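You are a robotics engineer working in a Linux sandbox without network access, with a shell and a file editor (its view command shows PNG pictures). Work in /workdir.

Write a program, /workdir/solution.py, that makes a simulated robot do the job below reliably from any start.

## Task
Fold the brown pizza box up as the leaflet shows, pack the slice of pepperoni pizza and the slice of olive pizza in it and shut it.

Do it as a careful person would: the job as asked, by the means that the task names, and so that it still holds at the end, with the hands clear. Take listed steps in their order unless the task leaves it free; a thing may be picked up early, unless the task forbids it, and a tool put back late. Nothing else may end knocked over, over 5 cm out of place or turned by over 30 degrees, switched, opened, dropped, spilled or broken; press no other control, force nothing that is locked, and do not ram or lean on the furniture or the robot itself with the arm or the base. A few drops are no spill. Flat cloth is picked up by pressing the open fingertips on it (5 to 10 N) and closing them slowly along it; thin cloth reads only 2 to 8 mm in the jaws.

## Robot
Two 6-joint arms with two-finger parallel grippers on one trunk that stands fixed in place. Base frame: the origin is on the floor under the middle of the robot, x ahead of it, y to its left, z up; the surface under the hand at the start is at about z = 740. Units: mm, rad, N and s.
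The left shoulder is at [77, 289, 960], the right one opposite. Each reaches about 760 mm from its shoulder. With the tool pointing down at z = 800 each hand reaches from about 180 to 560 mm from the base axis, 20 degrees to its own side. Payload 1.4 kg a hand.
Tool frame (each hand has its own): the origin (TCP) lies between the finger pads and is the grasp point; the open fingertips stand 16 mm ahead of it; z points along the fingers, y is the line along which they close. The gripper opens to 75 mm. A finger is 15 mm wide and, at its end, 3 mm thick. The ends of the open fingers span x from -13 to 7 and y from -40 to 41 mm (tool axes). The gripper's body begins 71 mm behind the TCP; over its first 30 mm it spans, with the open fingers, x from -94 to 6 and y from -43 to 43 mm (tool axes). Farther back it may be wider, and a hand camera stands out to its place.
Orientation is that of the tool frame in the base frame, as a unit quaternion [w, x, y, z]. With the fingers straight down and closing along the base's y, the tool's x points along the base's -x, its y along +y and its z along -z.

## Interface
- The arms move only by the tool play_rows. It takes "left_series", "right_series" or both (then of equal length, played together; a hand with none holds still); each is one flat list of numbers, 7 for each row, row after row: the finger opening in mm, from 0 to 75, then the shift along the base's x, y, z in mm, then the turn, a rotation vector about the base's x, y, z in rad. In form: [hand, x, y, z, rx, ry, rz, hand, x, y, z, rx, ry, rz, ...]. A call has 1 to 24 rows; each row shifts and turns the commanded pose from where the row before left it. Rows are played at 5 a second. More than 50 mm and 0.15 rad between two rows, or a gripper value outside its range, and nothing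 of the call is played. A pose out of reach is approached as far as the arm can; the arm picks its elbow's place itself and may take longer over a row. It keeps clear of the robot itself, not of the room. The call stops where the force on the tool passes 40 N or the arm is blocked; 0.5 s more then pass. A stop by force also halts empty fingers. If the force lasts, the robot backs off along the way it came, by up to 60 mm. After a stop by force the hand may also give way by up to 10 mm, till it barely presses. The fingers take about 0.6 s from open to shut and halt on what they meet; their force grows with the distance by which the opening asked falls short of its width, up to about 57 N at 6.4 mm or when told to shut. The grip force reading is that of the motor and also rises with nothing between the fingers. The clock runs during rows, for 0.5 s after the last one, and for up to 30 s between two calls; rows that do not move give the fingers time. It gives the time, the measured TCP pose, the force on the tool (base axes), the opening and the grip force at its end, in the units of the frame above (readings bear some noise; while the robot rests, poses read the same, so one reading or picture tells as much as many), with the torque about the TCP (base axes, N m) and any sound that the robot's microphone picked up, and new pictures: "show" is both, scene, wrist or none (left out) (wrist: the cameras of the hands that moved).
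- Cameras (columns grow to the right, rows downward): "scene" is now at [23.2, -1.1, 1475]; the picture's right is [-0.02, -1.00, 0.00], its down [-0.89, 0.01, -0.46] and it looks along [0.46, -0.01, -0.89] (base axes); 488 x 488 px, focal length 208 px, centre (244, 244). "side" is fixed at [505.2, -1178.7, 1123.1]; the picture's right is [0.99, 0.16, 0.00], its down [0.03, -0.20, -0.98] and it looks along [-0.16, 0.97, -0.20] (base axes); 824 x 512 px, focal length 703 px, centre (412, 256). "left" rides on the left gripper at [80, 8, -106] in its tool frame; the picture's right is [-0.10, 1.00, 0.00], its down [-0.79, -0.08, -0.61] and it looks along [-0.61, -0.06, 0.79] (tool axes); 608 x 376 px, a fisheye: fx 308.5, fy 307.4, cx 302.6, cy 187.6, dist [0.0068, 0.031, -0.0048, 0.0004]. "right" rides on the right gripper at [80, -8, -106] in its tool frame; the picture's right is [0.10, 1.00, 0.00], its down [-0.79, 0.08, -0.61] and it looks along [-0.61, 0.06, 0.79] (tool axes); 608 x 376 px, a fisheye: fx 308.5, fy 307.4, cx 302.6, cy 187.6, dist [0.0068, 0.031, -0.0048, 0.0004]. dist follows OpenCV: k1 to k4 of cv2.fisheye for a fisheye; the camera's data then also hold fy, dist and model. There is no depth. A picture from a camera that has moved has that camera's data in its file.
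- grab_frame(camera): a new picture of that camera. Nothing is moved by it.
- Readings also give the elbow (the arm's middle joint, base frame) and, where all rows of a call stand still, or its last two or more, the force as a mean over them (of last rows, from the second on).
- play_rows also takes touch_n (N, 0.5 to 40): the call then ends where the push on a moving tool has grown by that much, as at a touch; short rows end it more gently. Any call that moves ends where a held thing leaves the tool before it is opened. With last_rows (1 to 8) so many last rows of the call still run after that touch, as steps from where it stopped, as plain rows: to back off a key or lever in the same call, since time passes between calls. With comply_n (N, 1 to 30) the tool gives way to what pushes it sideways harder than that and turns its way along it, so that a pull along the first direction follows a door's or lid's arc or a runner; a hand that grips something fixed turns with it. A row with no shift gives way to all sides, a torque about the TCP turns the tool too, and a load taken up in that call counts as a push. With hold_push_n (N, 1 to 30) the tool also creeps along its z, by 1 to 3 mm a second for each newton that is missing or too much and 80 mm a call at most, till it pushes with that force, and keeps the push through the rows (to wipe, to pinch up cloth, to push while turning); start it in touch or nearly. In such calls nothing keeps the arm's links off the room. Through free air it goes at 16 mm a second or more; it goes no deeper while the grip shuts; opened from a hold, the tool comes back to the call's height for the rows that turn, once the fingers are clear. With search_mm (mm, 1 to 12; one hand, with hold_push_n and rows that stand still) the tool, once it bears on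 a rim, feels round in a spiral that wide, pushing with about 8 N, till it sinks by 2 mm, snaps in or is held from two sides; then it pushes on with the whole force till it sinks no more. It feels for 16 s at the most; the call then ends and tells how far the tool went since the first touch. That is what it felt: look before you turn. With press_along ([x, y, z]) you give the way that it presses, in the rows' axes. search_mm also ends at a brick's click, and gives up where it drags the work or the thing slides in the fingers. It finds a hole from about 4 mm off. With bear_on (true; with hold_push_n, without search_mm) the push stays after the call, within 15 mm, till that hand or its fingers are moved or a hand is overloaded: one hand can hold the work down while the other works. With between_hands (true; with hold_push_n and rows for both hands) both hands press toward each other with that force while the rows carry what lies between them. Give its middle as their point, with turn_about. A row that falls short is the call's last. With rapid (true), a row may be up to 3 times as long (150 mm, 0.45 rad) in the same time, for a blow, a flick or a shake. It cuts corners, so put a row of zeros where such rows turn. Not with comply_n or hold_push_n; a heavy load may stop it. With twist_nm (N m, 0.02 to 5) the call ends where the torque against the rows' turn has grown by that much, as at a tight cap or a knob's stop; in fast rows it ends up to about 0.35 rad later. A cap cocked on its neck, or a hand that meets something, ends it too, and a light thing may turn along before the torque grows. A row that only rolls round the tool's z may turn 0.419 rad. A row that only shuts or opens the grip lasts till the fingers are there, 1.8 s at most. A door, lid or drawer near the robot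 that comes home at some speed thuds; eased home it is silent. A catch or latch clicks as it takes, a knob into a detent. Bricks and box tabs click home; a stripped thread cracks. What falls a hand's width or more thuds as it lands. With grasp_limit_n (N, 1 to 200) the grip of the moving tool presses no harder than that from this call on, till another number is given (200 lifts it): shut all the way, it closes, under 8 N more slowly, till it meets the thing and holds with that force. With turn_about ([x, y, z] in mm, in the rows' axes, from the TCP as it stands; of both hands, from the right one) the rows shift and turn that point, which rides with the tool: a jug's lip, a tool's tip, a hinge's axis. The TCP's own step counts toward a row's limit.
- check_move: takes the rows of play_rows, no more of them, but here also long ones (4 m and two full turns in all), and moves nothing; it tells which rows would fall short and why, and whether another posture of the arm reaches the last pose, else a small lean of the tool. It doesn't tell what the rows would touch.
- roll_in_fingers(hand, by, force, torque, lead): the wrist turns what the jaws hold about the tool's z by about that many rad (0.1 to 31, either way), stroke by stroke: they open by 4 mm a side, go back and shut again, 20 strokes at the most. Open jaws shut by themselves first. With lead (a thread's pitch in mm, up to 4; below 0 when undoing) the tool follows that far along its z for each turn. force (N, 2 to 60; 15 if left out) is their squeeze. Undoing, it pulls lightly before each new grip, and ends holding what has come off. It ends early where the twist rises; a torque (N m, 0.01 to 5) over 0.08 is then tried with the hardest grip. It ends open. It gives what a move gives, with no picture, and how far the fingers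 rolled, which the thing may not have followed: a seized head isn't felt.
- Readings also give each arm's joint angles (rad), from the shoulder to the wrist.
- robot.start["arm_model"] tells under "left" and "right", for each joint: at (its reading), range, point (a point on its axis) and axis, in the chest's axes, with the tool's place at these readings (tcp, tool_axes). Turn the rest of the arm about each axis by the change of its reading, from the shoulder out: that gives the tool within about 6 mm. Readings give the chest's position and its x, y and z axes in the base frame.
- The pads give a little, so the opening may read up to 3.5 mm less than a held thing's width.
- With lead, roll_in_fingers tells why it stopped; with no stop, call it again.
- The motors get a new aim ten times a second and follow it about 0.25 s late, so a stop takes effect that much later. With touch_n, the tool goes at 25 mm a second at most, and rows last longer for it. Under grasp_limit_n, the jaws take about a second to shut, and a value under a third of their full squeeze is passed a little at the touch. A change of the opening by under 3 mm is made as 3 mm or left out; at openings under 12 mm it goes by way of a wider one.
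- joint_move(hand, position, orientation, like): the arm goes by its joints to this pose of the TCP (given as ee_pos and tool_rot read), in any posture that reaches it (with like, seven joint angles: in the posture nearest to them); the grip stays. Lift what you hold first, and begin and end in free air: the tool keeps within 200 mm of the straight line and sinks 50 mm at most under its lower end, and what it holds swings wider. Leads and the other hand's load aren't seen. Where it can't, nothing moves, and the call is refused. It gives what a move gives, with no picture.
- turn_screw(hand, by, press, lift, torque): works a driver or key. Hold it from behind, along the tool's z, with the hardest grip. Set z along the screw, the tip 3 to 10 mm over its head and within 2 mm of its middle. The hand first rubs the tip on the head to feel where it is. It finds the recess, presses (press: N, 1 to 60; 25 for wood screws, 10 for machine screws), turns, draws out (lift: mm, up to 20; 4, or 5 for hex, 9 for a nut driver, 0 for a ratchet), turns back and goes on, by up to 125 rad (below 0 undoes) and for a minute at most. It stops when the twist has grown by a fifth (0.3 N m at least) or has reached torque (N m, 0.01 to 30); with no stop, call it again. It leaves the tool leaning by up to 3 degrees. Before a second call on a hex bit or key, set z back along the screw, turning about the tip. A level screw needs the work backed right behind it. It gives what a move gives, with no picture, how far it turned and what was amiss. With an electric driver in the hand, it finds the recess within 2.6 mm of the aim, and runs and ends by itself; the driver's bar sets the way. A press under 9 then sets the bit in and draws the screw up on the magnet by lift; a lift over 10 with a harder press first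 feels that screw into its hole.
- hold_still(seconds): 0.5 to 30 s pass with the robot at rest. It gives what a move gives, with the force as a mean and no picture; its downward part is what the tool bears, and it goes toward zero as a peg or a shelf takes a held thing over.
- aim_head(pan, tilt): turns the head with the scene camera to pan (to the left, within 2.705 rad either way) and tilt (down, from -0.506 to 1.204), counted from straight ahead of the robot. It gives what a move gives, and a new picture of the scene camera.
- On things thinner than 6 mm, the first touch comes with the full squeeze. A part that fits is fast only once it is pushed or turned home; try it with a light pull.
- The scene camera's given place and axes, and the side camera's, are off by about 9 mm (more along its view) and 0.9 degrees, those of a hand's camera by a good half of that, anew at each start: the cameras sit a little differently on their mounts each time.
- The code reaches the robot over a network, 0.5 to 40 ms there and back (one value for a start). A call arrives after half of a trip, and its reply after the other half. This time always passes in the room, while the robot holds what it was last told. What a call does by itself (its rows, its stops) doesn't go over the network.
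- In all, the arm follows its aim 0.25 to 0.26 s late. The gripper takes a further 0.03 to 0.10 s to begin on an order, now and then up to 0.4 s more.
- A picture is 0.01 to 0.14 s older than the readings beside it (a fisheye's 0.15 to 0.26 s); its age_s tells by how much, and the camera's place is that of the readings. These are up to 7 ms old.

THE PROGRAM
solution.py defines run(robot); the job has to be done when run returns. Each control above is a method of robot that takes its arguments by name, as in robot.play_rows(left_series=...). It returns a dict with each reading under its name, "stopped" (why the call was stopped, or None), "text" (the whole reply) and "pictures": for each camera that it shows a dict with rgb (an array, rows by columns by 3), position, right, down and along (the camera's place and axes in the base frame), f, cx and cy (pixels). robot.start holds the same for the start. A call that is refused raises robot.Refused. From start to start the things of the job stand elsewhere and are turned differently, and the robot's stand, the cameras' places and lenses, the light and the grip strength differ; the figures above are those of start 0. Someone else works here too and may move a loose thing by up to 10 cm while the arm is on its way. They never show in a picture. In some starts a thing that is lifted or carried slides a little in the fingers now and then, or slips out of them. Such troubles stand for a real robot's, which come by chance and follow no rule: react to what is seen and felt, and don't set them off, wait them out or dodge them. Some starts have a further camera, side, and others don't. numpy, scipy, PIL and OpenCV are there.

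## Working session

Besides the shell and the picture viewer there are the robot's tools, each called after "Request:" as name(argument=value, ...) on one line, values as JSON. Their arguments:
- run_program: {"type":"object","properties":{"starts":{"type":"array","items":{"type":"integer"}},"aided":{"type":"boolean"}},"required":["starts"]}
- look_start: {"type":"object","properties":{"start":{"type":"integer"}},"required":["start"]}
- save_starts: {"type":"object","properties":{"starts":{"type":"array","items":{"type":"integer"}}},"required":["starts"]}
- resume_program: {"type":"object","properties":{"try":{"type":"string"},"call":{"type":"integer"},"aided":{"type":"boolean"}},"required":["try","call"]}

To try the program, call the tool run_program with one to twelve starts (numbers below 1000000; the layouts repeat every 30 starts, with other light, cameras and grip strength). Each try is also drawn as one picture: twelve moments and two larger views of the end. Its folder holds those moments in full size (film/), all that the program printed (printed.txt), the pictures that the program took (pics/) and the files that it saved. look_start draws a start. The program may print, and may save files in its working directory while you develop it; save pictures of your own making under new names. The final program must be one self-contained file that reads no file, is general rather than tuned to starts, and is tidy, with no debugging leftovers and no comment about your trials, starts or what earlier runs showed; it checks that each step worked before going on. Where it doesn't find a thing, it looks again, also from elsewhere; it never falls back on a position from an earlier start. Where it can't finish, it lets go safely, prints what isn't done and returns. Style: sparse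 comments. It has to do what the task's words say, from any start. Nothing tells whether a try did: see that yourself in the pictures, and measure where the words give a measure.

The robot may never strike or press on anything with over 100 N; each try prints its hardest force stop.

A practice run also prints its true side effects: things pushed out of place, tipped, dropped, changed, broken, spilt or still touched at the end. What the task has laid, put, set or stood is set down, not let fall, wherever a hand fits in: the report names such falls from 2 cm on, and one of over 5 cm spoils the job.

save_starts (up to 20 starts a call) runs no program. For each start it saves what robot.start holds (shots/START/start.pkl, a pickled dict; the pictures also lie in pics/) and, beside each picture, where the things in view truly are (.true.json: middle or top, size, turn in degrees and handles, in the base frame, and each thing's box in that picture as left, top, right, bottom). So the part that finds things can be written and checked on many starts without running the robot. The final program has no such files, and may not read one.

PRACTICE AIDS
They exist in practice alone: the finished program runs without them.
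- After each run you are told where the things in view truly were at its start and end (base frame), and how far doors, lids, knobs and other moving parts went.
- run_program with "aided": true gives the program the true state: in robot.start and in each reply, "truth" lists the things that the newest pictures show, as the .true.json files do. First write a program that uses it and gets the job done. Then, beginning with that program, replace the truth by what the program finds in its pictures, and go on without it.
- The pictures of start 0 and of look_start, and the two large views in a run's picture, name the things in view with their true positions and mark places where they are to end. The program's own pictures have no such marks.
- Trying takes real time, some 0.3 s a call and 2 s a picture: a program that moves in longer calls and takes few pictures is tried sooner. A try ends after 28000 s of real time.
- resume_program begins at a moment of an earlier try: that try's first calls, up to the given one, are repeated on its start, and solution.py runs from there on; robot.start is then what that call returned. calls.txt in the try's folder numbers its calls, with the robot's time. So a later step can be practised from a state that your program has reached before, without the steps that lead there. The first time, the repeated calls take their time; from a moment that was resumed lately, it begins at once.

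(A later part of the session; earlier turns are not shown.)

View /workdir/dev/m.png

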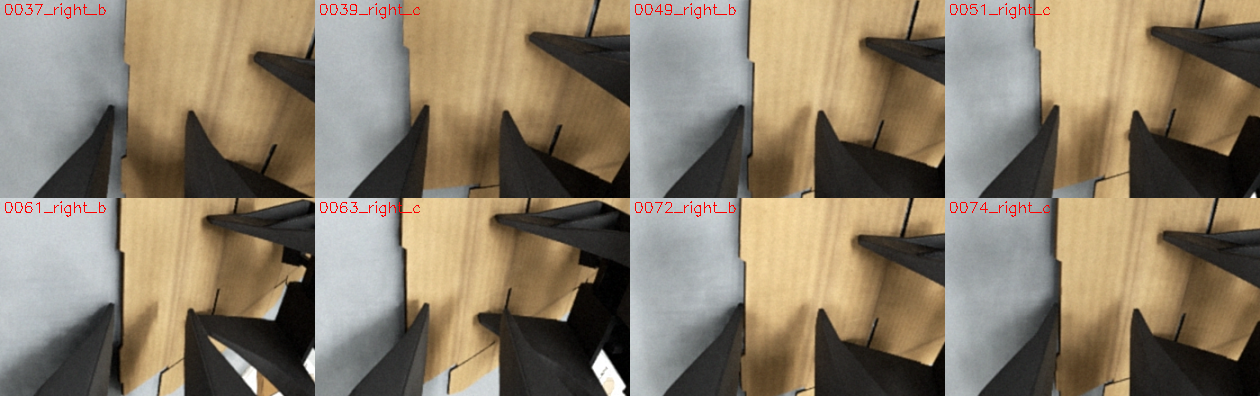

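```bash
cd /workdir && ls . src dev exp && wc -l src/*.py dev/*.py exp/*.py
```

```text
.:
dev
exp
pics
runs
shots
solution.py
src
start0

dev:
__pycache__
all0.png
all1.png
an1.py
an2.py
an3.py
an4.py
an5.py
an6.py
cams.py
dbg25.png
dbg26.png
geo.py
harness.py
kin.py
last.sh
lay.py
m.png
mk.sh
mont.py
o.png
ortho.py
pnp25.pkl
pnp26.pkl
vis0.py

exp:
e1.py
e2.py
e3.py
e4.py
e5.py
qc.py

src:
a_geo.py
b_arm.py
c_track.py
d_rig.py
  199 src/a_geo.py
  119 src/b_arm.py
  226 src/c_track.py
   40 src/d_rig.py
   12 dev/an1.py
   34 dev/an2.py
   14 dev/an3.py
    8 dev/an4.py
   28 dev/an5.py
   29 dev/an6.py
    5 dev/cams.py
   24 dev/geo.py
   69 dev/harness.py
   37 dev/kin.py
   17 dev/lay.py
   17 dev/mont.py
   13 dev/ortho.py
   85 dev/vis0.py
   38 exp/e1.py
   20 exp/e2.py
   19 exp/e3.py
   19 exp/e4.py
   26 exp/e5.py
   13 exp/qc.py
 1111 total
```

```bash
cd /workdir && cat src/a_geo.py src/b_arm.py
```

```text
import cv2
import numpy as np
from scipy.ndimage import gaussian_filter, map_coordinates
from scipy.optimize import least_squares
from scipy.spatial.transform import Rotation

TABLE = 740.0
CARD = 2.8
TIP = 16.0
JOINTS = [0, 1, 3, 4, 5, 6]
X, Y, Z = np.eye(3)
DOWN = np.diag([-1.0, 1.0, -1.0])
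rad, deg, norm = np.radians, np.degrees, np.linalg.norm


class Failed(Exception):
    pass


def vec(*values):
    return np.array(values, float)


def unit(v):
    return v / (norm(v, axis=-1, keepdims=True) + 1e-12)


def cross(a, b):
    a, b = np.asarray(a), np.asarray(b)
    return a[..., [1, 2, 0]] * b[..., [2, 0, 1]] - a[..., [2, 0, 1]] * b[..., [1, 2, 0]]


def turn(axis, angle):
    x, y, z = axis
    k = np.array([[0, -z, y], [z, 0, -x], [-y, x, 0.0]])
    return np.eye(3) + np.sin(angle) * k + (1 - np.cos(angle)) * k @ k


def rot_exp(v):
    angle = norm(v)
    return turn(v / angle, angle) if angle > 1e-12 else np.eye(3)


def rot_log(r):
    v = vec(r[2, 1] - r[1, 2], r[0, 2] - r[2, 0], r[1, 0] - r[0, 1]) / 2
    s, c = norm(v), (np.trace(r) - 1) / 2
    if c < -0.99:
        return Rotation.from_matrix(r).as_rotvec()
    return v if s < 1e-9 else v * np.arctan2(s, c) / s


def wrap(angle):
    return (angle + np.pi) % (2 * np.pi) - np.pi


class Chain:
    """Nominal kinematics of one arm; its end frame sits at the fingertips."""

    def __init__(self, start, side):
        model, chest = start["arm_model"][side], vec(*start["chest position"])
        self.at = np.array(model["at"])[JOINTS]
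        self.low, self.high = np.array(model["range"])[JOINTS].T
        self.points = np.array(model["point"])[JOINTS] + chest
        self.axes = unit(np.array(model["axis"])[JOINTS])
        self.rot = Rotation.from_matrix(np.array(model["tool_axes"]).T).as_matrix()
        self.tip = vec(*model["tcp"]) + chest + TIP * self.rot[:, 2]

    def frames(self, q):
        r, t, points, axes = np.eye(3), np.zeros(3), [], []
        for point, axis, angle in zip(self.points, self.axes, q - self.at):
            points.append(r @ point + t)
            axes.append(r @ axis)
            r = r @ turn(axis, angle)
            t = points[-1] - r @ point
        return r @ self.tip + t, r @ self.rot, np.array(points), np.array(axes)

    def pose(self, q):
        return self.frames(q)[:2]

    def jacobian(self, q):
        p, _, points, axes = self.frames(q)
        return np.vstack([cross(axes, p - points).T, axes.T])

    def solve(self, p, r, q, low, high, weight=100.0):
        """Joint angles for a pose; where it can't be had, the place goes before the lean."""
        scale = vec(1, 1, 1, weight, weight, weight)
        q = np.clip(q, low, high)
        for _ in range(30):
            now, rot, points, axes = self.frames(q)
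            error = np.r_[p - now, rot_log(r @ rot.T)] * scale
            jac = np.vstack([cross(axes, now - points).T, axes.T]) * scale[:, None]
            for _ in range(3):
                step = np.linalg.solve(jac.T @ jac + 4 * np.eye(6), jac.T @ error)
                stuck = ((q <= low) & (step < 0)) | ((q >= high) & (step > 0))
                if not stuck.any():
                    break
                jac[:, stuck] = 0
            size = np.abs(step).max()
            if size < 2e-4:
                break
            q = np.clip(q + step * min(1, 0.5 / size), low, high)
        return q, norm(error[:3]), norm(error[3:]) / weight


class View:
    """One picture with its lens and its camera's pose."""

    def __init__(self, picture, name):
        self.name, self.rgb = name, np.asarray(picture["rgb"])
        self.p = vec(*picture["position"])
        axes = np.array([picture["right"], picture["down"], picture["along"]], float)
        self.r = Rotation.from_matrix(axes.T).as_matrix()
        self.given = self.p, self.r
        self.focal = vec(picture["f"], picture.get("fy", picture["f"]))
        self.centre = vec(picture["cx"], picture["cy"]) - 0.5
        self.fisheye = picture.get("model") == "fisheye"
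        self.dist = np.r_[np.ravel(picture.get("dist", [])), np.zeros(5)]

    def bend(self, angle):
        return angle * np.polyval([*self.dist[3::-1], 1], angle * angle)

    def pixel(self, points):
        c = (points - self.p) @ self.r
        if self.fisheye:
            radius = np.hypot(c[..., 0], c[..., 1]) + 1e-9
            flat = c[..., :2] * (self.bend(np.arctan2(radius, c[..., 2])) / radius)[..., None]
        else:
            flat = c[..., :2] / np.maximum(c[..., 2:], 1e-3)
        return flat * self.focal + self.centre

    def ray(self, pixels):
        flat = (np.asarray(pixels, float) - self.centre) / self.focal
        radius = norm(flat, axis=-1, keepdims=True) + 1e-9
        angles = np.linspace(0, 1.6, 400)
        angle = np.interp(radius, self.bend(angles), angles) if self.fisheye else np.arctan(radius)
        return np.concatenate([flat / radius * np.sin(angle), np.cos(angle)], -1) @ self.r.T

    def ground(self, pixels, height):
        ray = self.ray(pixels)
        return self.p + ray * (height - self.p[2]) / np.minimum(ray[..., 2:], -1e-3)

    def inside(self, pixels, border=3):
        rows, cols = self.rgb.shape[:2]
        return ((pixels >= border) & (pixels <= vec(cols, rows) - 1 - border)).all(-1)

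    def colours(self, points):
        u = self.pixel(points).astype("f4")
        return cv2.remap(self.rgb, u[..., 0], u[..., 1], cv2.INTER_LINEAR), self.inside(u)


def mirrored(half):
    return half + [(-x, y) for x, y in half[::-1]]


def cut_panels():
    """name: parent, a point on the crease, the way out from it, outline (flat, anticlockwise)."""
    panels = {
        "base": (None, (0, 0), (0, 0), mirrored([(86.5, -91.5), (86.5, 91.5)])),
        "front": ("base", (0, -91.5), (0, -1), mirrored([(88, -139.7), (88, -91.5)])),
        "top": ("front", (0, -139.7), (0, -1), mirrored([(84, -146.5), (84, -139.7)])),
        "inner": ("top", (0, -146.5), (0, -1), mirrored(
            [(30, -191), (32, -193.7), (64, -193.7), (65.5, -191), (81.7, -191), (84, -146.5)])),
        "back": ("base", (0, 91.5), (0, 1), mirrored([(86.3, 91.5), (86.3, 139.7)])),
        "lid": ("back", (0, 139.7), (0, 1), mirrored([(82, 139.7), (82, 312.8)])),
        "flap": ("lid", (0, 312.8), (0, 1), mirrored([(78, 312.8), (66, 353.5)])),
    }
    paired = {
        "side": ("base", (86.5, 0), (1, 0),
                 [(86.5, -88.3), (134.7, -88.3), (134.7, 88.3), (86.5, 88.3)]),
        "front ear": ("side", (111, -88.3), (0, -1),
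                      [(90, -146.5), (124, -146.5), (133, -129), (133, -88.3), (90, -88.3)]),
        "back ear": ("side", (111, 88.3), (0, 1),
                     [(89.7, 88.3), (132.7, 88.3), (132.7, 124.5), (123.5, 144), (89.7, 144)]),
        "wing": ("lid", (82, 226), (1, 0),
                 [(82, 146.5), (90, 148.3), (100, 154), (107, 162.5), (113, 172), (122, 191),
                  (122, 290.5), (82, 306.4)]),
    }
    for sign in (1, -1):
        for name, (parent, point, out, outline) in paired.items():
            panels[name, sign] = (
                (parent, sign) if parent in paired else parent,
                (sign * point[0], point[1]), (sign * out[0], out[1]),
                [(sign * x, y) for x, y in outline[::sign]])
    return {name: (parent, vec(*point, 0), vec(*out, 0), np.c_[outline, np.zeros(len(outline))])
            for name, (parent, point, out, outline) in panels.items()}


PANELS = cut_panels()
HINGES = list(PANELS)[1:]


def panel_frames(place, angles):
    frames = {"base": (vec(place[0], place[1], TABLE + CARD / 2), turn(Z, place[2]))}
    for name, angle in zip(HINGES, angles):
        parent, point, out, _ = PANELS[name]
        p, r = frames[parent]
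        own = r @ turn(cross(out, Z), angle)
        frames[name] = p + r @ point - own @ point, own
    return frames
LINK_MASS = vec(1.47, 0.98, 0.47, 0.40, 0.75)
STIFFNESS = vec(80, 80, 80, 10, 10, 10) * 1e3
JOINT_MARGIN = vec(0.1, 0.1, 0.36, 0.08, 0.1, 0.06)
HOME = vec(0.4, 0.7, 1.5, 0.9, 1.57, 0.0)


class Arm:
    """One arm: its error model, its planned rows, and the pose that it was last told."""

    # Joint offsets, joint gains, backlash, shift of the base, shift and turn of the camera.
    MEAN = np.r_[np.zeros(12), vec(-3, -1, 0, -1, 0, -1.5) / 1e3, np.zeros(9)]
    SPREAD = np.r_[vec(20, 25, 25, 45, 45, 50) / 1e3, np.full(6, 0.01), np.full(6, 0.0012),
                   2, 2, 4, np.full(3, 6.0), np.full(3, 0.009)]

    def __init__(self, start, side):
        self.side, self.sign = side, 1 if side == "left" else -1
        self.chain = Chain(start, side)
        self.errors = self.MEAN.copy()
        self.read(start)
        self.told = self.chain.pose(self.q)
        self.q_told, self.q_plan = self.q.copy(), self.q.copy()
        self.drift, self.rows = np.zeros(6), []
        self.opening, self.push = 75.0, np.zeros(3)
        view = View(start["pictures"][side], side)
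        w, x, y, z = start[side + "_tool_rot"]
        r = Rotation.from_quat([x, y, z, w]).as_matrix()
        self.mount = r.T @ (view.p - start[side + "_ee_pos"]) - TIP * Z, r.T @ view.r

    def read(self, reply):
        self.q = np.array(reply[self.side + "_joint angles"])[JOINTS]
        self.width = reply[self.side + "_width"]
        self.force = vec(*reply.get(self.side + "_mean force", reply[self.side + "_force"]))

    def true_joints(self, q, errors):
        return q + errors[:6] + errors[6:12] * (q - HOME) + errors[12:18] * self.drift

    def pose(self, q=None, errors=None):
        errors = self.errors if errors is None else errors
        p, r = self.chain.pose(self.true_joints(self.q if q is None else q, errors))
        return p + errors[18:21], r

    def camera(self, q=None, errors=None):
        errors = self.errors if errors is None else errors
        p, r = self.pose(q, errors)
        return p + r @ (self.mount[0] + errors[21:24]), r @ rot_exp(errors[24:]) @ self.mount[1]

    def solve(self, p, r, seed=None, weight=60.0):
        e, chain = self.errors, self.chain
        low, high, seed = (self.true_joints(q, e) for q in (
            chain.low + JOINT_MARGIN, chain.high - JOINT_MARGIN,
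            self.q_plan if seed is None else seed))
        q, miss, lean = chain.solve(p - e[18:21], r, seed, low, high, weight)
        return (q - self.true_joints(np.zeros(6), e)) / (1 + e[6:12]), miss, lean

    def dead_band(self, q):
        """How far each joint trails its aim through friction."""
        p, r, points, axes = self.chain.frames(q)
        centres = np.vstack([(points[1:4] + points[2:5]) / 2, points[5], p + r @ vec(-35, 0, -100)])
        load = abs(LINK_MASS @ cross(centres - points[1], 9.81e-3 * Z) @ axes[1])
        return vec(5, 3 + 2.1 * load, 15, 13, 10, 9) / 1e3

    def lead(self, q):
        press = self.chain.jacobian(q)[:3].T @ self.push / STIFFNESS
        return self.drift * self.dead_band(q) + press

    def add_aim(self, aim):
        aim = np.clip(aim, self.chain.low + 0.03, self.chain.high - vec(1, 1, 9, 1, 1, 1) * 0.03)
        last = self.rows[-1][0] if self.rows else self.q_told
        (p0, r0), (p1, r1) = self.chain.pose(last), self.chain.pose(aim)
        count = int(max(norm(p1 - p0) / 45, norm(rot_log(r1 @ r0.T)) / 0.135)) + 1
        self.rows += [(last + (aim - last) * (i + 1) / count, self.opening) for i in range(count)]

    def add(self, q):
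        self.drift = np.clip(self.drift + (q - self.q_plan) / 0.002, -1, 1)
        self.q_plan = q
        self.add_aim(q + self.lead(q))

    def line(self, p=None, r=None, opening=None, push=None, step=30.0, rows=1):
        """Plan a straight move of the fingertips; push is the force to press with at its end."""
        p0, r0 = self.pose(self.q_plan)
        p, r = p0 if p is None else p, r0 if r is None else r
        spin = rot_log(r @ r0.T)
        pushes = self.push, self.push if push is None else vec(*push)
        openings = self.opening, self.opening if opening is None else opening
        count = int(max(rows, np.ceil(norm(p - p0) / step), np.ceil(norm(spin) / 0.11)))
        for t in np.arange(1, count + 1) / count:
            self.push = pushes[0] + (pushes[1] - pushes[0]) * t
            self.opening = openings[0] + (openings[1] - openings[0]) * t
            self.add(self.solve(p0 + (p - p0) * t, rot_exp(spin * t) @ r0)[0])

    def wait(self, rows):
        last = self.rows[-1][0] if self.rows else self.q_told
        self.rows += [(last, self.opening)] * rows

    def trim(self):
        """Plan a row that takes up what the joints still lack."""
        error = self.q_plan - self.q
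        moved = np.abs(error) > 0.0015
        onward = error * self.drift > 0
        full = np.abs(self.drift) > 0.9
        self.drift = np.where(moved, np.sign(error), self.drift)
        aim = np.where(onward & full, self.q_told + error, self.q_plan + self.lead(self.q_plan))
        self.add_aim(np.where(moved, aim, self.q_told))

    def series(self, count):
        self.wait(max(0, count - len(self.rows)))
        values = []
        for self.q_told, opening in self.rows[:count]:
            p, r = self.chain.pose(self.q_told)
            shift = p - TIP * r[:, 2] - self.told[0] + TIP * self.told[1][:, 2]
            values += [np.clip(opening, 0, 75), *shift, *rot_log(r @ self.told[1].T)]
            self.told = p, r
        del self.rows[:count]
        return [float(v) for v in values]

    def forget_plan(self):
        self.rows, self.push, self.drift = [], np.zeros(3), np.zeros(6)
        self.q_told, self.q_plan = self.q.copy(), self.q.copy()
        self.told = self.chain.pose(self.q)
```

```bash
cd /workdir && cat src/c_track.py src/d_rig.py dev/harness.py dev/mk.sh exp/qc.py exp/e5.py
```

```text
def edge_samples(step=5.0):
    """Points on the cut edges and creases: panel, place, direction, and the panel across."""
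    names, rows = list(PANELS), []
    for name, (parent, point, out, outline) in PANELS.items():
        children = [child for child in HINGES if PANELS[child][0] == name]
        for a, b in zip(outline, np.roll(outline, -1, 0)):
            if any(max(abs((v - PANELS[c][1]) @ PANELS[c][2]) for v in (a, b)) < 0.1
                   for c in children):
                continue
            crease = parent and max(abs((v - point) @ out) for v in (a, b)) < 0.1
            count = int(norm(b - a) / step)
            for t in (np.arange(count) + 0.5) / max(count, 1):
                rows.append([names.index(name), *(a + (b - a) * t), *unit(b - a),
                             names.index(parent) if crease else -1])
    rows = np.array(rows)
    return rows[:, 0].astype(int), rows[:, 1:4], rows[:, 4:7], rows[:, 7].astype(int)


def carried_by(name):
    return [] if name == "base" else [name] + carried_by(PANELS[name][0])


SAMPLES = edge_samples()
CARRIES = np.array([[hinge in carried_by(name) for hinge in HINGES] for name in PANELS])
HULLS = [cv2.convexHull(panel[3][:, :2].astype("f4"))[:, 0].astype(float)
         for panel in PANELS.values()]


def cast(frames, origin, rays):
    """How far along each ray each panel lies; inf where the ray misses it."""
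    hits = []
    for (p, r), hull in zip(frames.values(), HULLS):
        start, way = (origin - p) @ r, rays @ r
        far = -start[2] / np.where(np.abs(way[:, 2]) < 1e-9, 1e-9, way[:, 2])
        spot = start[:2] + way[:, :2] * far[:, None]
        outward = (np.roll(hull, -1, 0) - hull) @ np.array([[0, -1], [1, 0]])
        within = (spot @ outward.T <= (hull * outward).sum(1)).all(1)
        hits.append(np.where(within & (far > 0), far, np.inf))
    return np.array(hits).T


def sample(image, pixels):
    return map_coordinates(image, [pixels[..., 1], pixels[..., 0]], order=1, mode="nearest")


class Tracker:
    """A Kalman filter over the box's place and folds and the errors of arms and cameras."""

    PLACE, FOLDS = slice(0, 3), slice(3, 17)
    CAMERAS = {"left": slice(17, 44), "right": slice(44, 71), "scene": slice(71, 77)}

    def __init__(self, arms):
        self.arms = arms
        self.x = np.r_[np.zeros(17), Arm.MEAN, Arm.MEAN, np.zeros(6)]
        spread = np.r_[15, 15, 0.05, np.full(14, 1e-3), Arm.SPREAD, Arm.SPREAD,
                       9, 9, 14, np.full(3, 0.015)]
        self.cov = np.diag(spread ** 2)

    def adopt(self, x, cov):
        self.x, self.cov = x, cov
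        for side, arm in self.arms.items():
            arm.errors = x[self.CAMERAS[side]].copy()

    def frames(self):
        return panel_frames(self.x[self.PLACE], self.x[self.FOLDS])

    def angle(self, name):
        return deg(self.x[3 + HINGES.index(name)])

    def spread(self, name):
        return deg(np.sqrt(np.diag(self.cov)[3 + HINGES.index(name)]))

    def reset(self, index, value, spread):
        self.x[index], self.cov[index], self.cov[:, index] = value, 0, 0
        self.cov[index, index] = spread ** 2

    def expect(self, name, angle, spread):
        self.reset(3 + HINGES.index(name), rad(angle), rad(spread))

    def loosen(self, shift):
        self.cov[:3, :3] += np.diag(vec(shift, shift, shift / 150) ** 2)

    def camera(self, view, x):
        errors, play = x[self.CAMERAS[view.name]], np.r_[x[77:], np.zeros(6)][:6]
        if view.name in self.arms:
            arm = self.arms[view.name]
            return arm.camera(arm.q + play, errors)
        return view.given[0] + errors[:3], rot_exp(errors[3:]) @ view.given[1]

    def aim(self, view):
        view.p, view.r = self.camera(view, self.x)
        return view

    def camera_twists(self, view, x):
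        p, r = self.camera(view, x)
        twists = np.zeros((len(x), 6))
        for i in [*range(77)[self.CAMERAS[view.name]], *range(77, len(x))]:
            p1, r1 = self.camera(view, x + 1e-4 * (np.arange(len(x)) == i))
            spin = rot_log(r1 @ r.T) / 1e-4
            twists[i] = -np.r_[(p1 - p) / 1e-4 + cross(p, spin), spin]
        return twists

    def edges(self, view, x, twists):
        """The box's visible edges in the picture, and how they shift with the state."""
        view.p, view.r = self.camera(view, x)
        frames = panel_frames(x[self.PLACE], x[self.FOLDS])
        panel, spot, way, across = SAMPLES
        origins, rots = (np.array(v) for v in zip(*frames.values()))
        point = origins[panel] + np.einsum("nij,nj->ni", rots[panel], spot)
        along, normal = np.einsum("nij,nj->ni", rots[panel], way), rots[panel][:, :, 2]
        out = cross(along, normal)
        facing = (unit(view.p - point) * normal).sum(1)
        hits = cast(frames, view.p, unit(point - view.p))
        rows = np.arange(len(panel))
        hits[rows, panel] = hits[rows, np.where(across < 0, panel, across)] = np.inf
        seen = hits.min(1) > norm(point - view.p, axis=1) - 1.5
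        point = point + normal * np.sign(facing)[:, None] * CARD / 2
        pixel = view.pixel(point)
        slopes = np.stack([view.pixel(point + axis * 0.1) - pixel for axis in np.eye(3)], -1) * 10
        side = unit(np.einsum("nij,nj->ni", slopes, along)) @ np.array([[0, 1], [-1, 0]])
        gain = np.einsum("ni,nij->nj", side, slopes)
        flip = np.sign((gain * out).sum(1))[:, None]
        side, gain = side * flip, gain * flip
        twists = twists.copy()
        twists[:3] = [*X, 0, 0, 0], [*Y, 0, 0, 0], [*cross(origins[0], Z), *Z]
        for i, name in enumerate(HINGES):
            (p, r), (_, pivot, outward, _) = frames[name], PANELS[name]
            axis = r @ cross(outward, Z)
            twists[3 + i] = np.r_[cross(p + r @ pivot, axis), axis]
        jac = np.c_[gain, cross(point, gain)] @ twists.T
        jac[:, self.FOLDS] *= CARRIES[panel]
        scale = norm(gain, axis=1)
        beyond = view.ray(pixel + side * (2 + 5 * scale)[:, None])
        outline = (across < 0) & np.isinf(cast(frames, view.p, beyond).min(1))
        flat = (across >= 0) & ((normal * rots[across][:, :, 2]).sum(1) > 0.97)
        flat &= ~np.isin(panel, [list(PANELS).index(name) for name in ("top", "inner")])
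        keep = seen & view.inside(pixel, 5) & (outline | flat) & (np.abs(facing) > 0.12)
        return {"pixel": pixel[keep], "side": side[keep], "jac": jac[keep], "panel": panel[keep],
                "outline": outline[keep], "flat": flat[keep], "scale": (gain * out).sum(1)[keep]}

    @staticmethod
    def match(layers, edges, reach):
        """Search across each edge for its place in the picture."""
        brown, light = layers
        steps = np.linspace(-1, 1, 49 if reach.max() > 8 else 25)
        offsets = reach[:, None] * steps

        def at(image, shift):
            moved = offsets + np.reshape(shift, (-1, 1))
            return sample(image, edges["pixel"][:, None] + edges["side"][:, None] * moved[..., None])

        rim = (at(brown, -1) - at(brown, 1)) / (at(light, -3) + 20) * (at(light, 4) > 55)
        wide = np.maximum(edges["scale"] * 4, 2)
        middle = (at(light, 0) + at(light, wide / 4) + at(light, -wide / 4)) / 3
        groove = 4 * (np.minimum(at(light, -wide), at(light, wide)) - middle) / (middle + 20)
        groove *= at(brown, 0) > 0.3 * middle
        score = np.where(edges["outline"][:, None], rim, groove * (reach < 12)[:, None])
        best = (score * (1 - 0.3 * steps ** 2)).argmax(1)
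        rows = np.arange(len(best))
        return offsets[rows, best], (score[rows, best] > 0.1) & (np.abs(steps[best]) < 1)

    def update(self, view):
        image = gaussian_filter(view.rgb.astype("f4"), (0.7, 0.7, 0))
        layers = image[..., 0] - image[..., 2], image.mean(2)
        prior = np.r_[self.x, np.zeros(6)]
        cov = np.diag(np.r_[np.zeros(77), np.full(6, 0.002 ** 2)])
        cov[:77, :77] = self.cov
        root = np.linalg.cholesky(cov + 1e-14 * np.eye(83))
        x, twists = prior, self.camera_twists(view, prior)
        for share in (3, 2, 1.3, 0.8, 0.5, 0.3, 0.15, 0, 0):
            edges = self.edges(view, x, twists)
            if len(edges["pixel"]) < 12:
                return 0.0
            jac = edges["jac"] @ root
            reach = np.clip(np.minimum(norm(jac, axis=1), 20) * share, 3, None)
            shift, found = self.match(layers, edges, reach)
            wanted, miss = shift + edges["jac"] @ (x - prior), shift
            for power in (1, 1, 2, 2):
                weight = found / (1 + (miss * 3 / reach) ** 2) ** power / (reach / 2) ** 2
                info = np.eye(83) + (jac.T * weight) @ jac
                step = np.linalg.solve(info, (jac.T * weight) @ wanted)
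                miss = wanted - jac @ step
            x = prior + root @ step
        view.p, view.r = self.camera(view, x)
        view.edges, view.good = edges, found & (np.abs(miss) < 1.5)
        self.adopt(x[:77], (root @ np.linalg.solve(info, root.T))[:77, :77])
        return view.good.mean()

    def see_fingertips(self, view):
        """The open fingertips in the picture tell where the camera sits on the hand."""
        arm = self.arms[view.name]
        value = gaussian_filter(view.rgb.max(2).astype("f4"), 0.6)
        tips = np.array([[6, sign * (arm.width / 2 + 1), 0] for sign in (-1, 1)])

        def predict(x):
            view.p, view.r = self.camera(view, x)
            p, r = arm.pose(errors=x[self.CAMERAS[arm.side]])
            return view.pixel(p + tips @ r.T).ravel()

        seen = []
        for u in predict(self.x).reshape(2, 2):
            left, top = int(u[0]) - 45, int(u[1]) - 45
            patch = cv2.resize(value[top:top + 110, left:left + 90], None, fx=4, fy=4,
                               interpolation=cv2.INTER_CUBIC)
            level = (np.percentile(patch[-40:], 10) + np.median(patch[:120])) / 2
            labels = cv2.connectedComponents((patch < level).astype("u1"))[1]
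            rows, cols = np.nonzero(labels == np.bincount(labels[-1], minlength=2)[1:].argmax() + 1)
            if len(rows) < 500:
                return False
            end = (rows > rows.min() + 4) & (rows < rows.min() + 12)
            if rows.min() == 0 or not 4 < np.ptp(cols[end]) < 48:
                return False
            seen += [left + (cols[end].mean() + 0.5) / 4 - 0.5, top + rows.min() / 4 - 0.5]
        x = self.x
        for _ in range(3):
            now, jac = predict(x), np.zeros((4, 77))
            for i in range(77)[self.CAMERAS[arm.side]][21:]:
                jac[:, i] = (predict(x + 1e-4 * (np.arange(77) == i)) - now) / 1e-4
            error = seen - now + jac @ (x - self.x)
            doubt = np.linalg.inv(jac @ self.cov @ jac.T + 0.6 * np.eye(4))
            gain = self.cov @ jac.T @ doubt
            x = self.x + gain @ error
        if error @ doubt @ error > 30:
            return False
        self.adopt(x, self.cov - gain @ jac @ self.cov)
        return True
def attitude(heading, lean=(0, 0)):
    """The tool pointing down, turned by heading; lean (degrees) is the way the wrist goes over."""
    return rot_exp(rad(cross(Z, vec(*lean[:2], 0)))) @ turn(Z, rad(heading)) @ DOWN


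class Rig:
    """Both arms and the cameras."""

    def __init__(self, robot):
        self.robot = robot
        self.left, self.right = Arm(robot.start, "left"), Arm(robot.start, "right")
        self.arms = {"left": self.left, "right": self.right}
        self.box = Tracker(self.arms)

    def play(self, **options):
        while any(arm.rows for arm in self.arms.values()):
            count = min(24, max(len(arm.rows) for arm in self.arms.values()))
            series = {side + "_series": arm.series(count)
                      for side, arm in self.arms.items() if arm.rows}
            reply = self.robot.play_rows(**series, **options)
            for arm in self.arms.values():
                arm.read(reply)
            if reply["stopped"]:
                for side, arm in self.arms.items():
                    if side + "_series" in series:
                        arm.forget_plan()
                return False
        return True

    def settle(self, arm, within=1.5):
        self.play()
        for _ in range(3):
            if norm(arm.pose()[0] - arm.pose(arm.q_plan)[0]) < within:
                break
            arm.trim()
            arm.wait(1)
            self.play()

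    def picture(self, camera):
        return self.box.aim(View(self.robot.grab_frame(camera=camera)["pictures"][camera], camera))
import pickle,time,os
class Spy:
    KNOWN=('stopped','text','clock','truth','pictures','taken','chest','head pan','left_','right_','left joints allow','right joints allow')
    def __init__(s,robot,n=0):
        s.r=robot;s.start=robot.start;s.Refused=robot.Refused;s.n=n;s.log=[];s.truth={};s.clock=0;s.fresh=set();s.t0=time.time();s.note(robot.start)
    def note(s,r):
        s.clock=r.get('clock',s.clock);s.last=r
        for t in r.get('truth',[]): s.truth[t['name']]=dict(t,clock=s.clock)
    def __getattr__(s,name):
        f=getattr(s.r,name)
        def g(**kw):
            try: r=f(**kw)
            except s.Refused as e:
                print('  [refused]',name,e);raise
            s.n+=1;s.note(r)
            if r.get('stopped'): print(f'  [{s.n} stopped]',r['stopped'])
            for k in r:
                if not k.startswith(s.KNOWN): print(f'  [{s.n}]',k,str(r[k])[:200])
            s.log.append((s.n,name,kw,{k:v for k,v in r.items() if k not in('pictures','text')}))
            return r
        return g
TN={'front':'front wall','top':'wall top','inner':'inner wall','back':'back wall','lid':'lid','flap':'lid flap'}
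for _s,_n in((1,'right'),(-1,'left')):
    TN.update({('side',_s):_n+' side',('front ear',_s):_n+' front ear',('back ear',_s):_n+' back ear',('wing',_s):_n+' lid wing'})
def short(n): return n if isinstance(n,str) else ''.join(w[0] for w in n[0].split())+('+' if n[1]>0 else '-')
def truth(rig,tag='',cams=('side',),adopt=False):
    s=rig.robot
    for c in cams:
        try: r=s.grab_frame(camera=c)
        except s.Refused: continue
        os.makedirs('v',exist_ok=True);cv2.imwrite(f'v/{s.n:04d}_{c}_{tag}.png',r['pictures'][c]['rgb'][...,::-1])
    o=f'T {s.n} {s.clock:.0f}s {tag}:'
    b=s.truth.get('brown pizza box')
    if b and b['clock']==s.clock:
        o+=f" box {b['centre']} {b['yaw']} t{b['tilt']}"
    for h in HINGES:
        t=s.truth.get('brown pizza box '+TN[h])
        if t and t['clock']==s.clock:
            if abs(t['now'])>.5: o+=f" {short(h)}={t['now']:.0f}"
            if adopt: rig.box.expect(h,t['now'],1)
        else: o+=f' {short(h)}?'
    print(o)
def draw(rig,view,tag=''):
    if not hasattr(view,'edges'): return
    I=view.rgb[...,::-1].copy()
    for u,g in zip(view.edges['pixel'],view.good): cv2.circle(I,(int(round(u[0])),int(round(u[1]))),1,(0,255,0) if g else (0,0,255),-1)
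    os.makedirs('d',exist_ok=True);cv2.imwrite(f'd/{rig.robot.n:04d}_{view.name}{tag}.png',I)
def save(rig,tag):
    s=rig.robot
    if s.log and s.log[-1][1]!='play_rows': rig.left.wait(1);rig.play()
    def flat(o):
        d={k:v for k,v in vars(o).items() if k not in('robot','arms','left','right','box','chain') and not callable(v)}
        return d
    pickle.dump((s.n,s.start,flat(rig),flat(rig.left),flat(rig.right),flat(rig.box)),open(f'{tag}.pkl','wb'))
    print('SAVED',tag,'call',s.n)
def load(robot,path,cls):
    n,start,a,l,r,b=pickle.load(open('/workdir/runs/'+path+'.pkl','rb'))
    s=Spy(robot,n);s.start=start;rig=cls(s)
    for o,d in((rig,a),(rig.left,l),(rig.right,r),(rig.box,b)): vars(o).update(d)
    return rig
np.set_printoptions(precision=1,suppress=True,linewidth=200)
import builtins
def print(*a,**k):
    with open('log.txt','a') as f: builtins.print(*a,file=f)
def rep(rig,a,tag=''):
    o,B=rig.box.frames()['base'];p,r=a.pose();z=-(B.T@r)[:,2]
    print('  ',a.side[0],tag,B.T@(p-o),'plan',B.T@(a.pose(a.q_plan)[0]-o),'lean',deg(np.arcsin(z[:2])),'F',B.T@a.force,'w',a.width,rig.robot.last.get(a.side+'_grip_force'))
def ang(rig,h):
    t=rig.robot.truth.get('brown pizza box '+TN[h]);return t['now'] if t and t['clock']==rig.robot.clock else None
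#!/bin/bash
cd /workdir; { for f in src/[a-y]_*.py dev/harness.py "$@"; do cat $f; echo; echo; done; } > solution.py; python3 -c "import solution"
def quick_cal(rig):
    s=rig.robot;b=s.truth['brown pizza box'];rig.box.x[:3]=*b['centre'][:2],rad(b['yaw'])
    for i,v in enumerate((.5,.5,.008)): rig.box.cov[i,i]=v*v
    o,B=rig.box.frames()['base']
    L,R=rig.left,rig.right
    R.line(vec(300,-400,980),DOWN,75)
    for arm,views in((L,[((30,0,170),0,(0,0)),((20,120,130),50,(0,0)),((10,-40,100),-60,(-15,0)),((80,100,70),0,(-20,15)),((-40,0,80),10,(10,-15))]),
                     (R,[((0,-60,150),50,(-10,-15)),((-40,-80,100),0,(0,-20)),((0,-40,90),100,(-20,-20)),((20,-120,70),70,(0,0))])):
        for p,h,l in views:
            arm.line(o+B@vec(*p),B@attitude(h,l),75);arm.wait(3);rig.play()
            v=rig.picture(arm.side);t=rig.box.see_fingertips(v);q=rig.box.update(v);draw(rig,v)
            print(arm.side,t,round(q,2),arm.pose()[0]-arm.pose(arm.q_plan)[0],arm.errors[:6]*1000,arm.errors[18:24])
        if arm is L: L.line(vec(300,420,980),DOWN,75);rig.play()
def run(robot):
    rig=load(robot,'008_start22/cal',Rig)
    o,B=rig.box.frames()['base'];L,R=rig.left,rig.right
    R.line(o+B@vec(0,-215,70),B@attitude(0,(0,-25)),40)
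    L.line(o+B@vec(0,-120,60),B@attitude(-90,(0,48)),75);rig.play()
    L.line(o+B@vec(0,-120,16));rig.settle(L)
    L.line(o+B@vec(0,-120,6),step=5);L.line(push=(0,0,-16),rows=2);L.wait(2);rig.play();rep(rig,L)
    R.line(o+B@vec(40,-180,70),B@attitude(0,(0,-25)),40);R.wait(3);rig.play()
    rig.box.loosen(3);print(rig.box.update(rig.picture('right')));o,B=rig.box.frames()['base']
    save(rig,'held')
    def tot(): 
        a=[ang(rig,h) for h in('front','top','inner')];return a
    for lean,F,da in((12,3,8),(25,3,8),(45,3,8),(25,6,8)):
        print('trial',lean,F,da)
        A=B@attitude(0,(0,-lean));P=lambda y,z:o+B@vec(0,y,z)+A[:,1]*20
        def rp(t):
            p,r=R.pose();print('  ',t,B.T@(p-r[:,1]*20-o),'F',B.T@R.force,tot())
        R.line(P(-205,30),A,push=(0,0,0));R.line(P(-200,8));rig.settle(R);rp('above')
        R.line(P(-200,-1.4),step=5);R.line(push=(0,0,-2));R.wait(2);rig.play();rp('down')
        R.line(P(-191,-1.4),step=3);R.line(push=B@vec(0,F,-2),rows=3);R.wait(2);rig.play();truth(rig,'b',('right',));rp('in')
        for a in (da,2*da,3*da):
            d=vec(0,-np.cos(rad(a)),np.sin(rad(a)))
            R.line(P(-140+51*d[1],-1.4+51*d[2]),push=B@(-F*d))
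        rig.play();rp('up')
        truth(rig,'c',('right','left'))
        R.line(P(-215,20),push=(0,0,0),rows=2);rig.play();truth(rig,'d',('right',))
```

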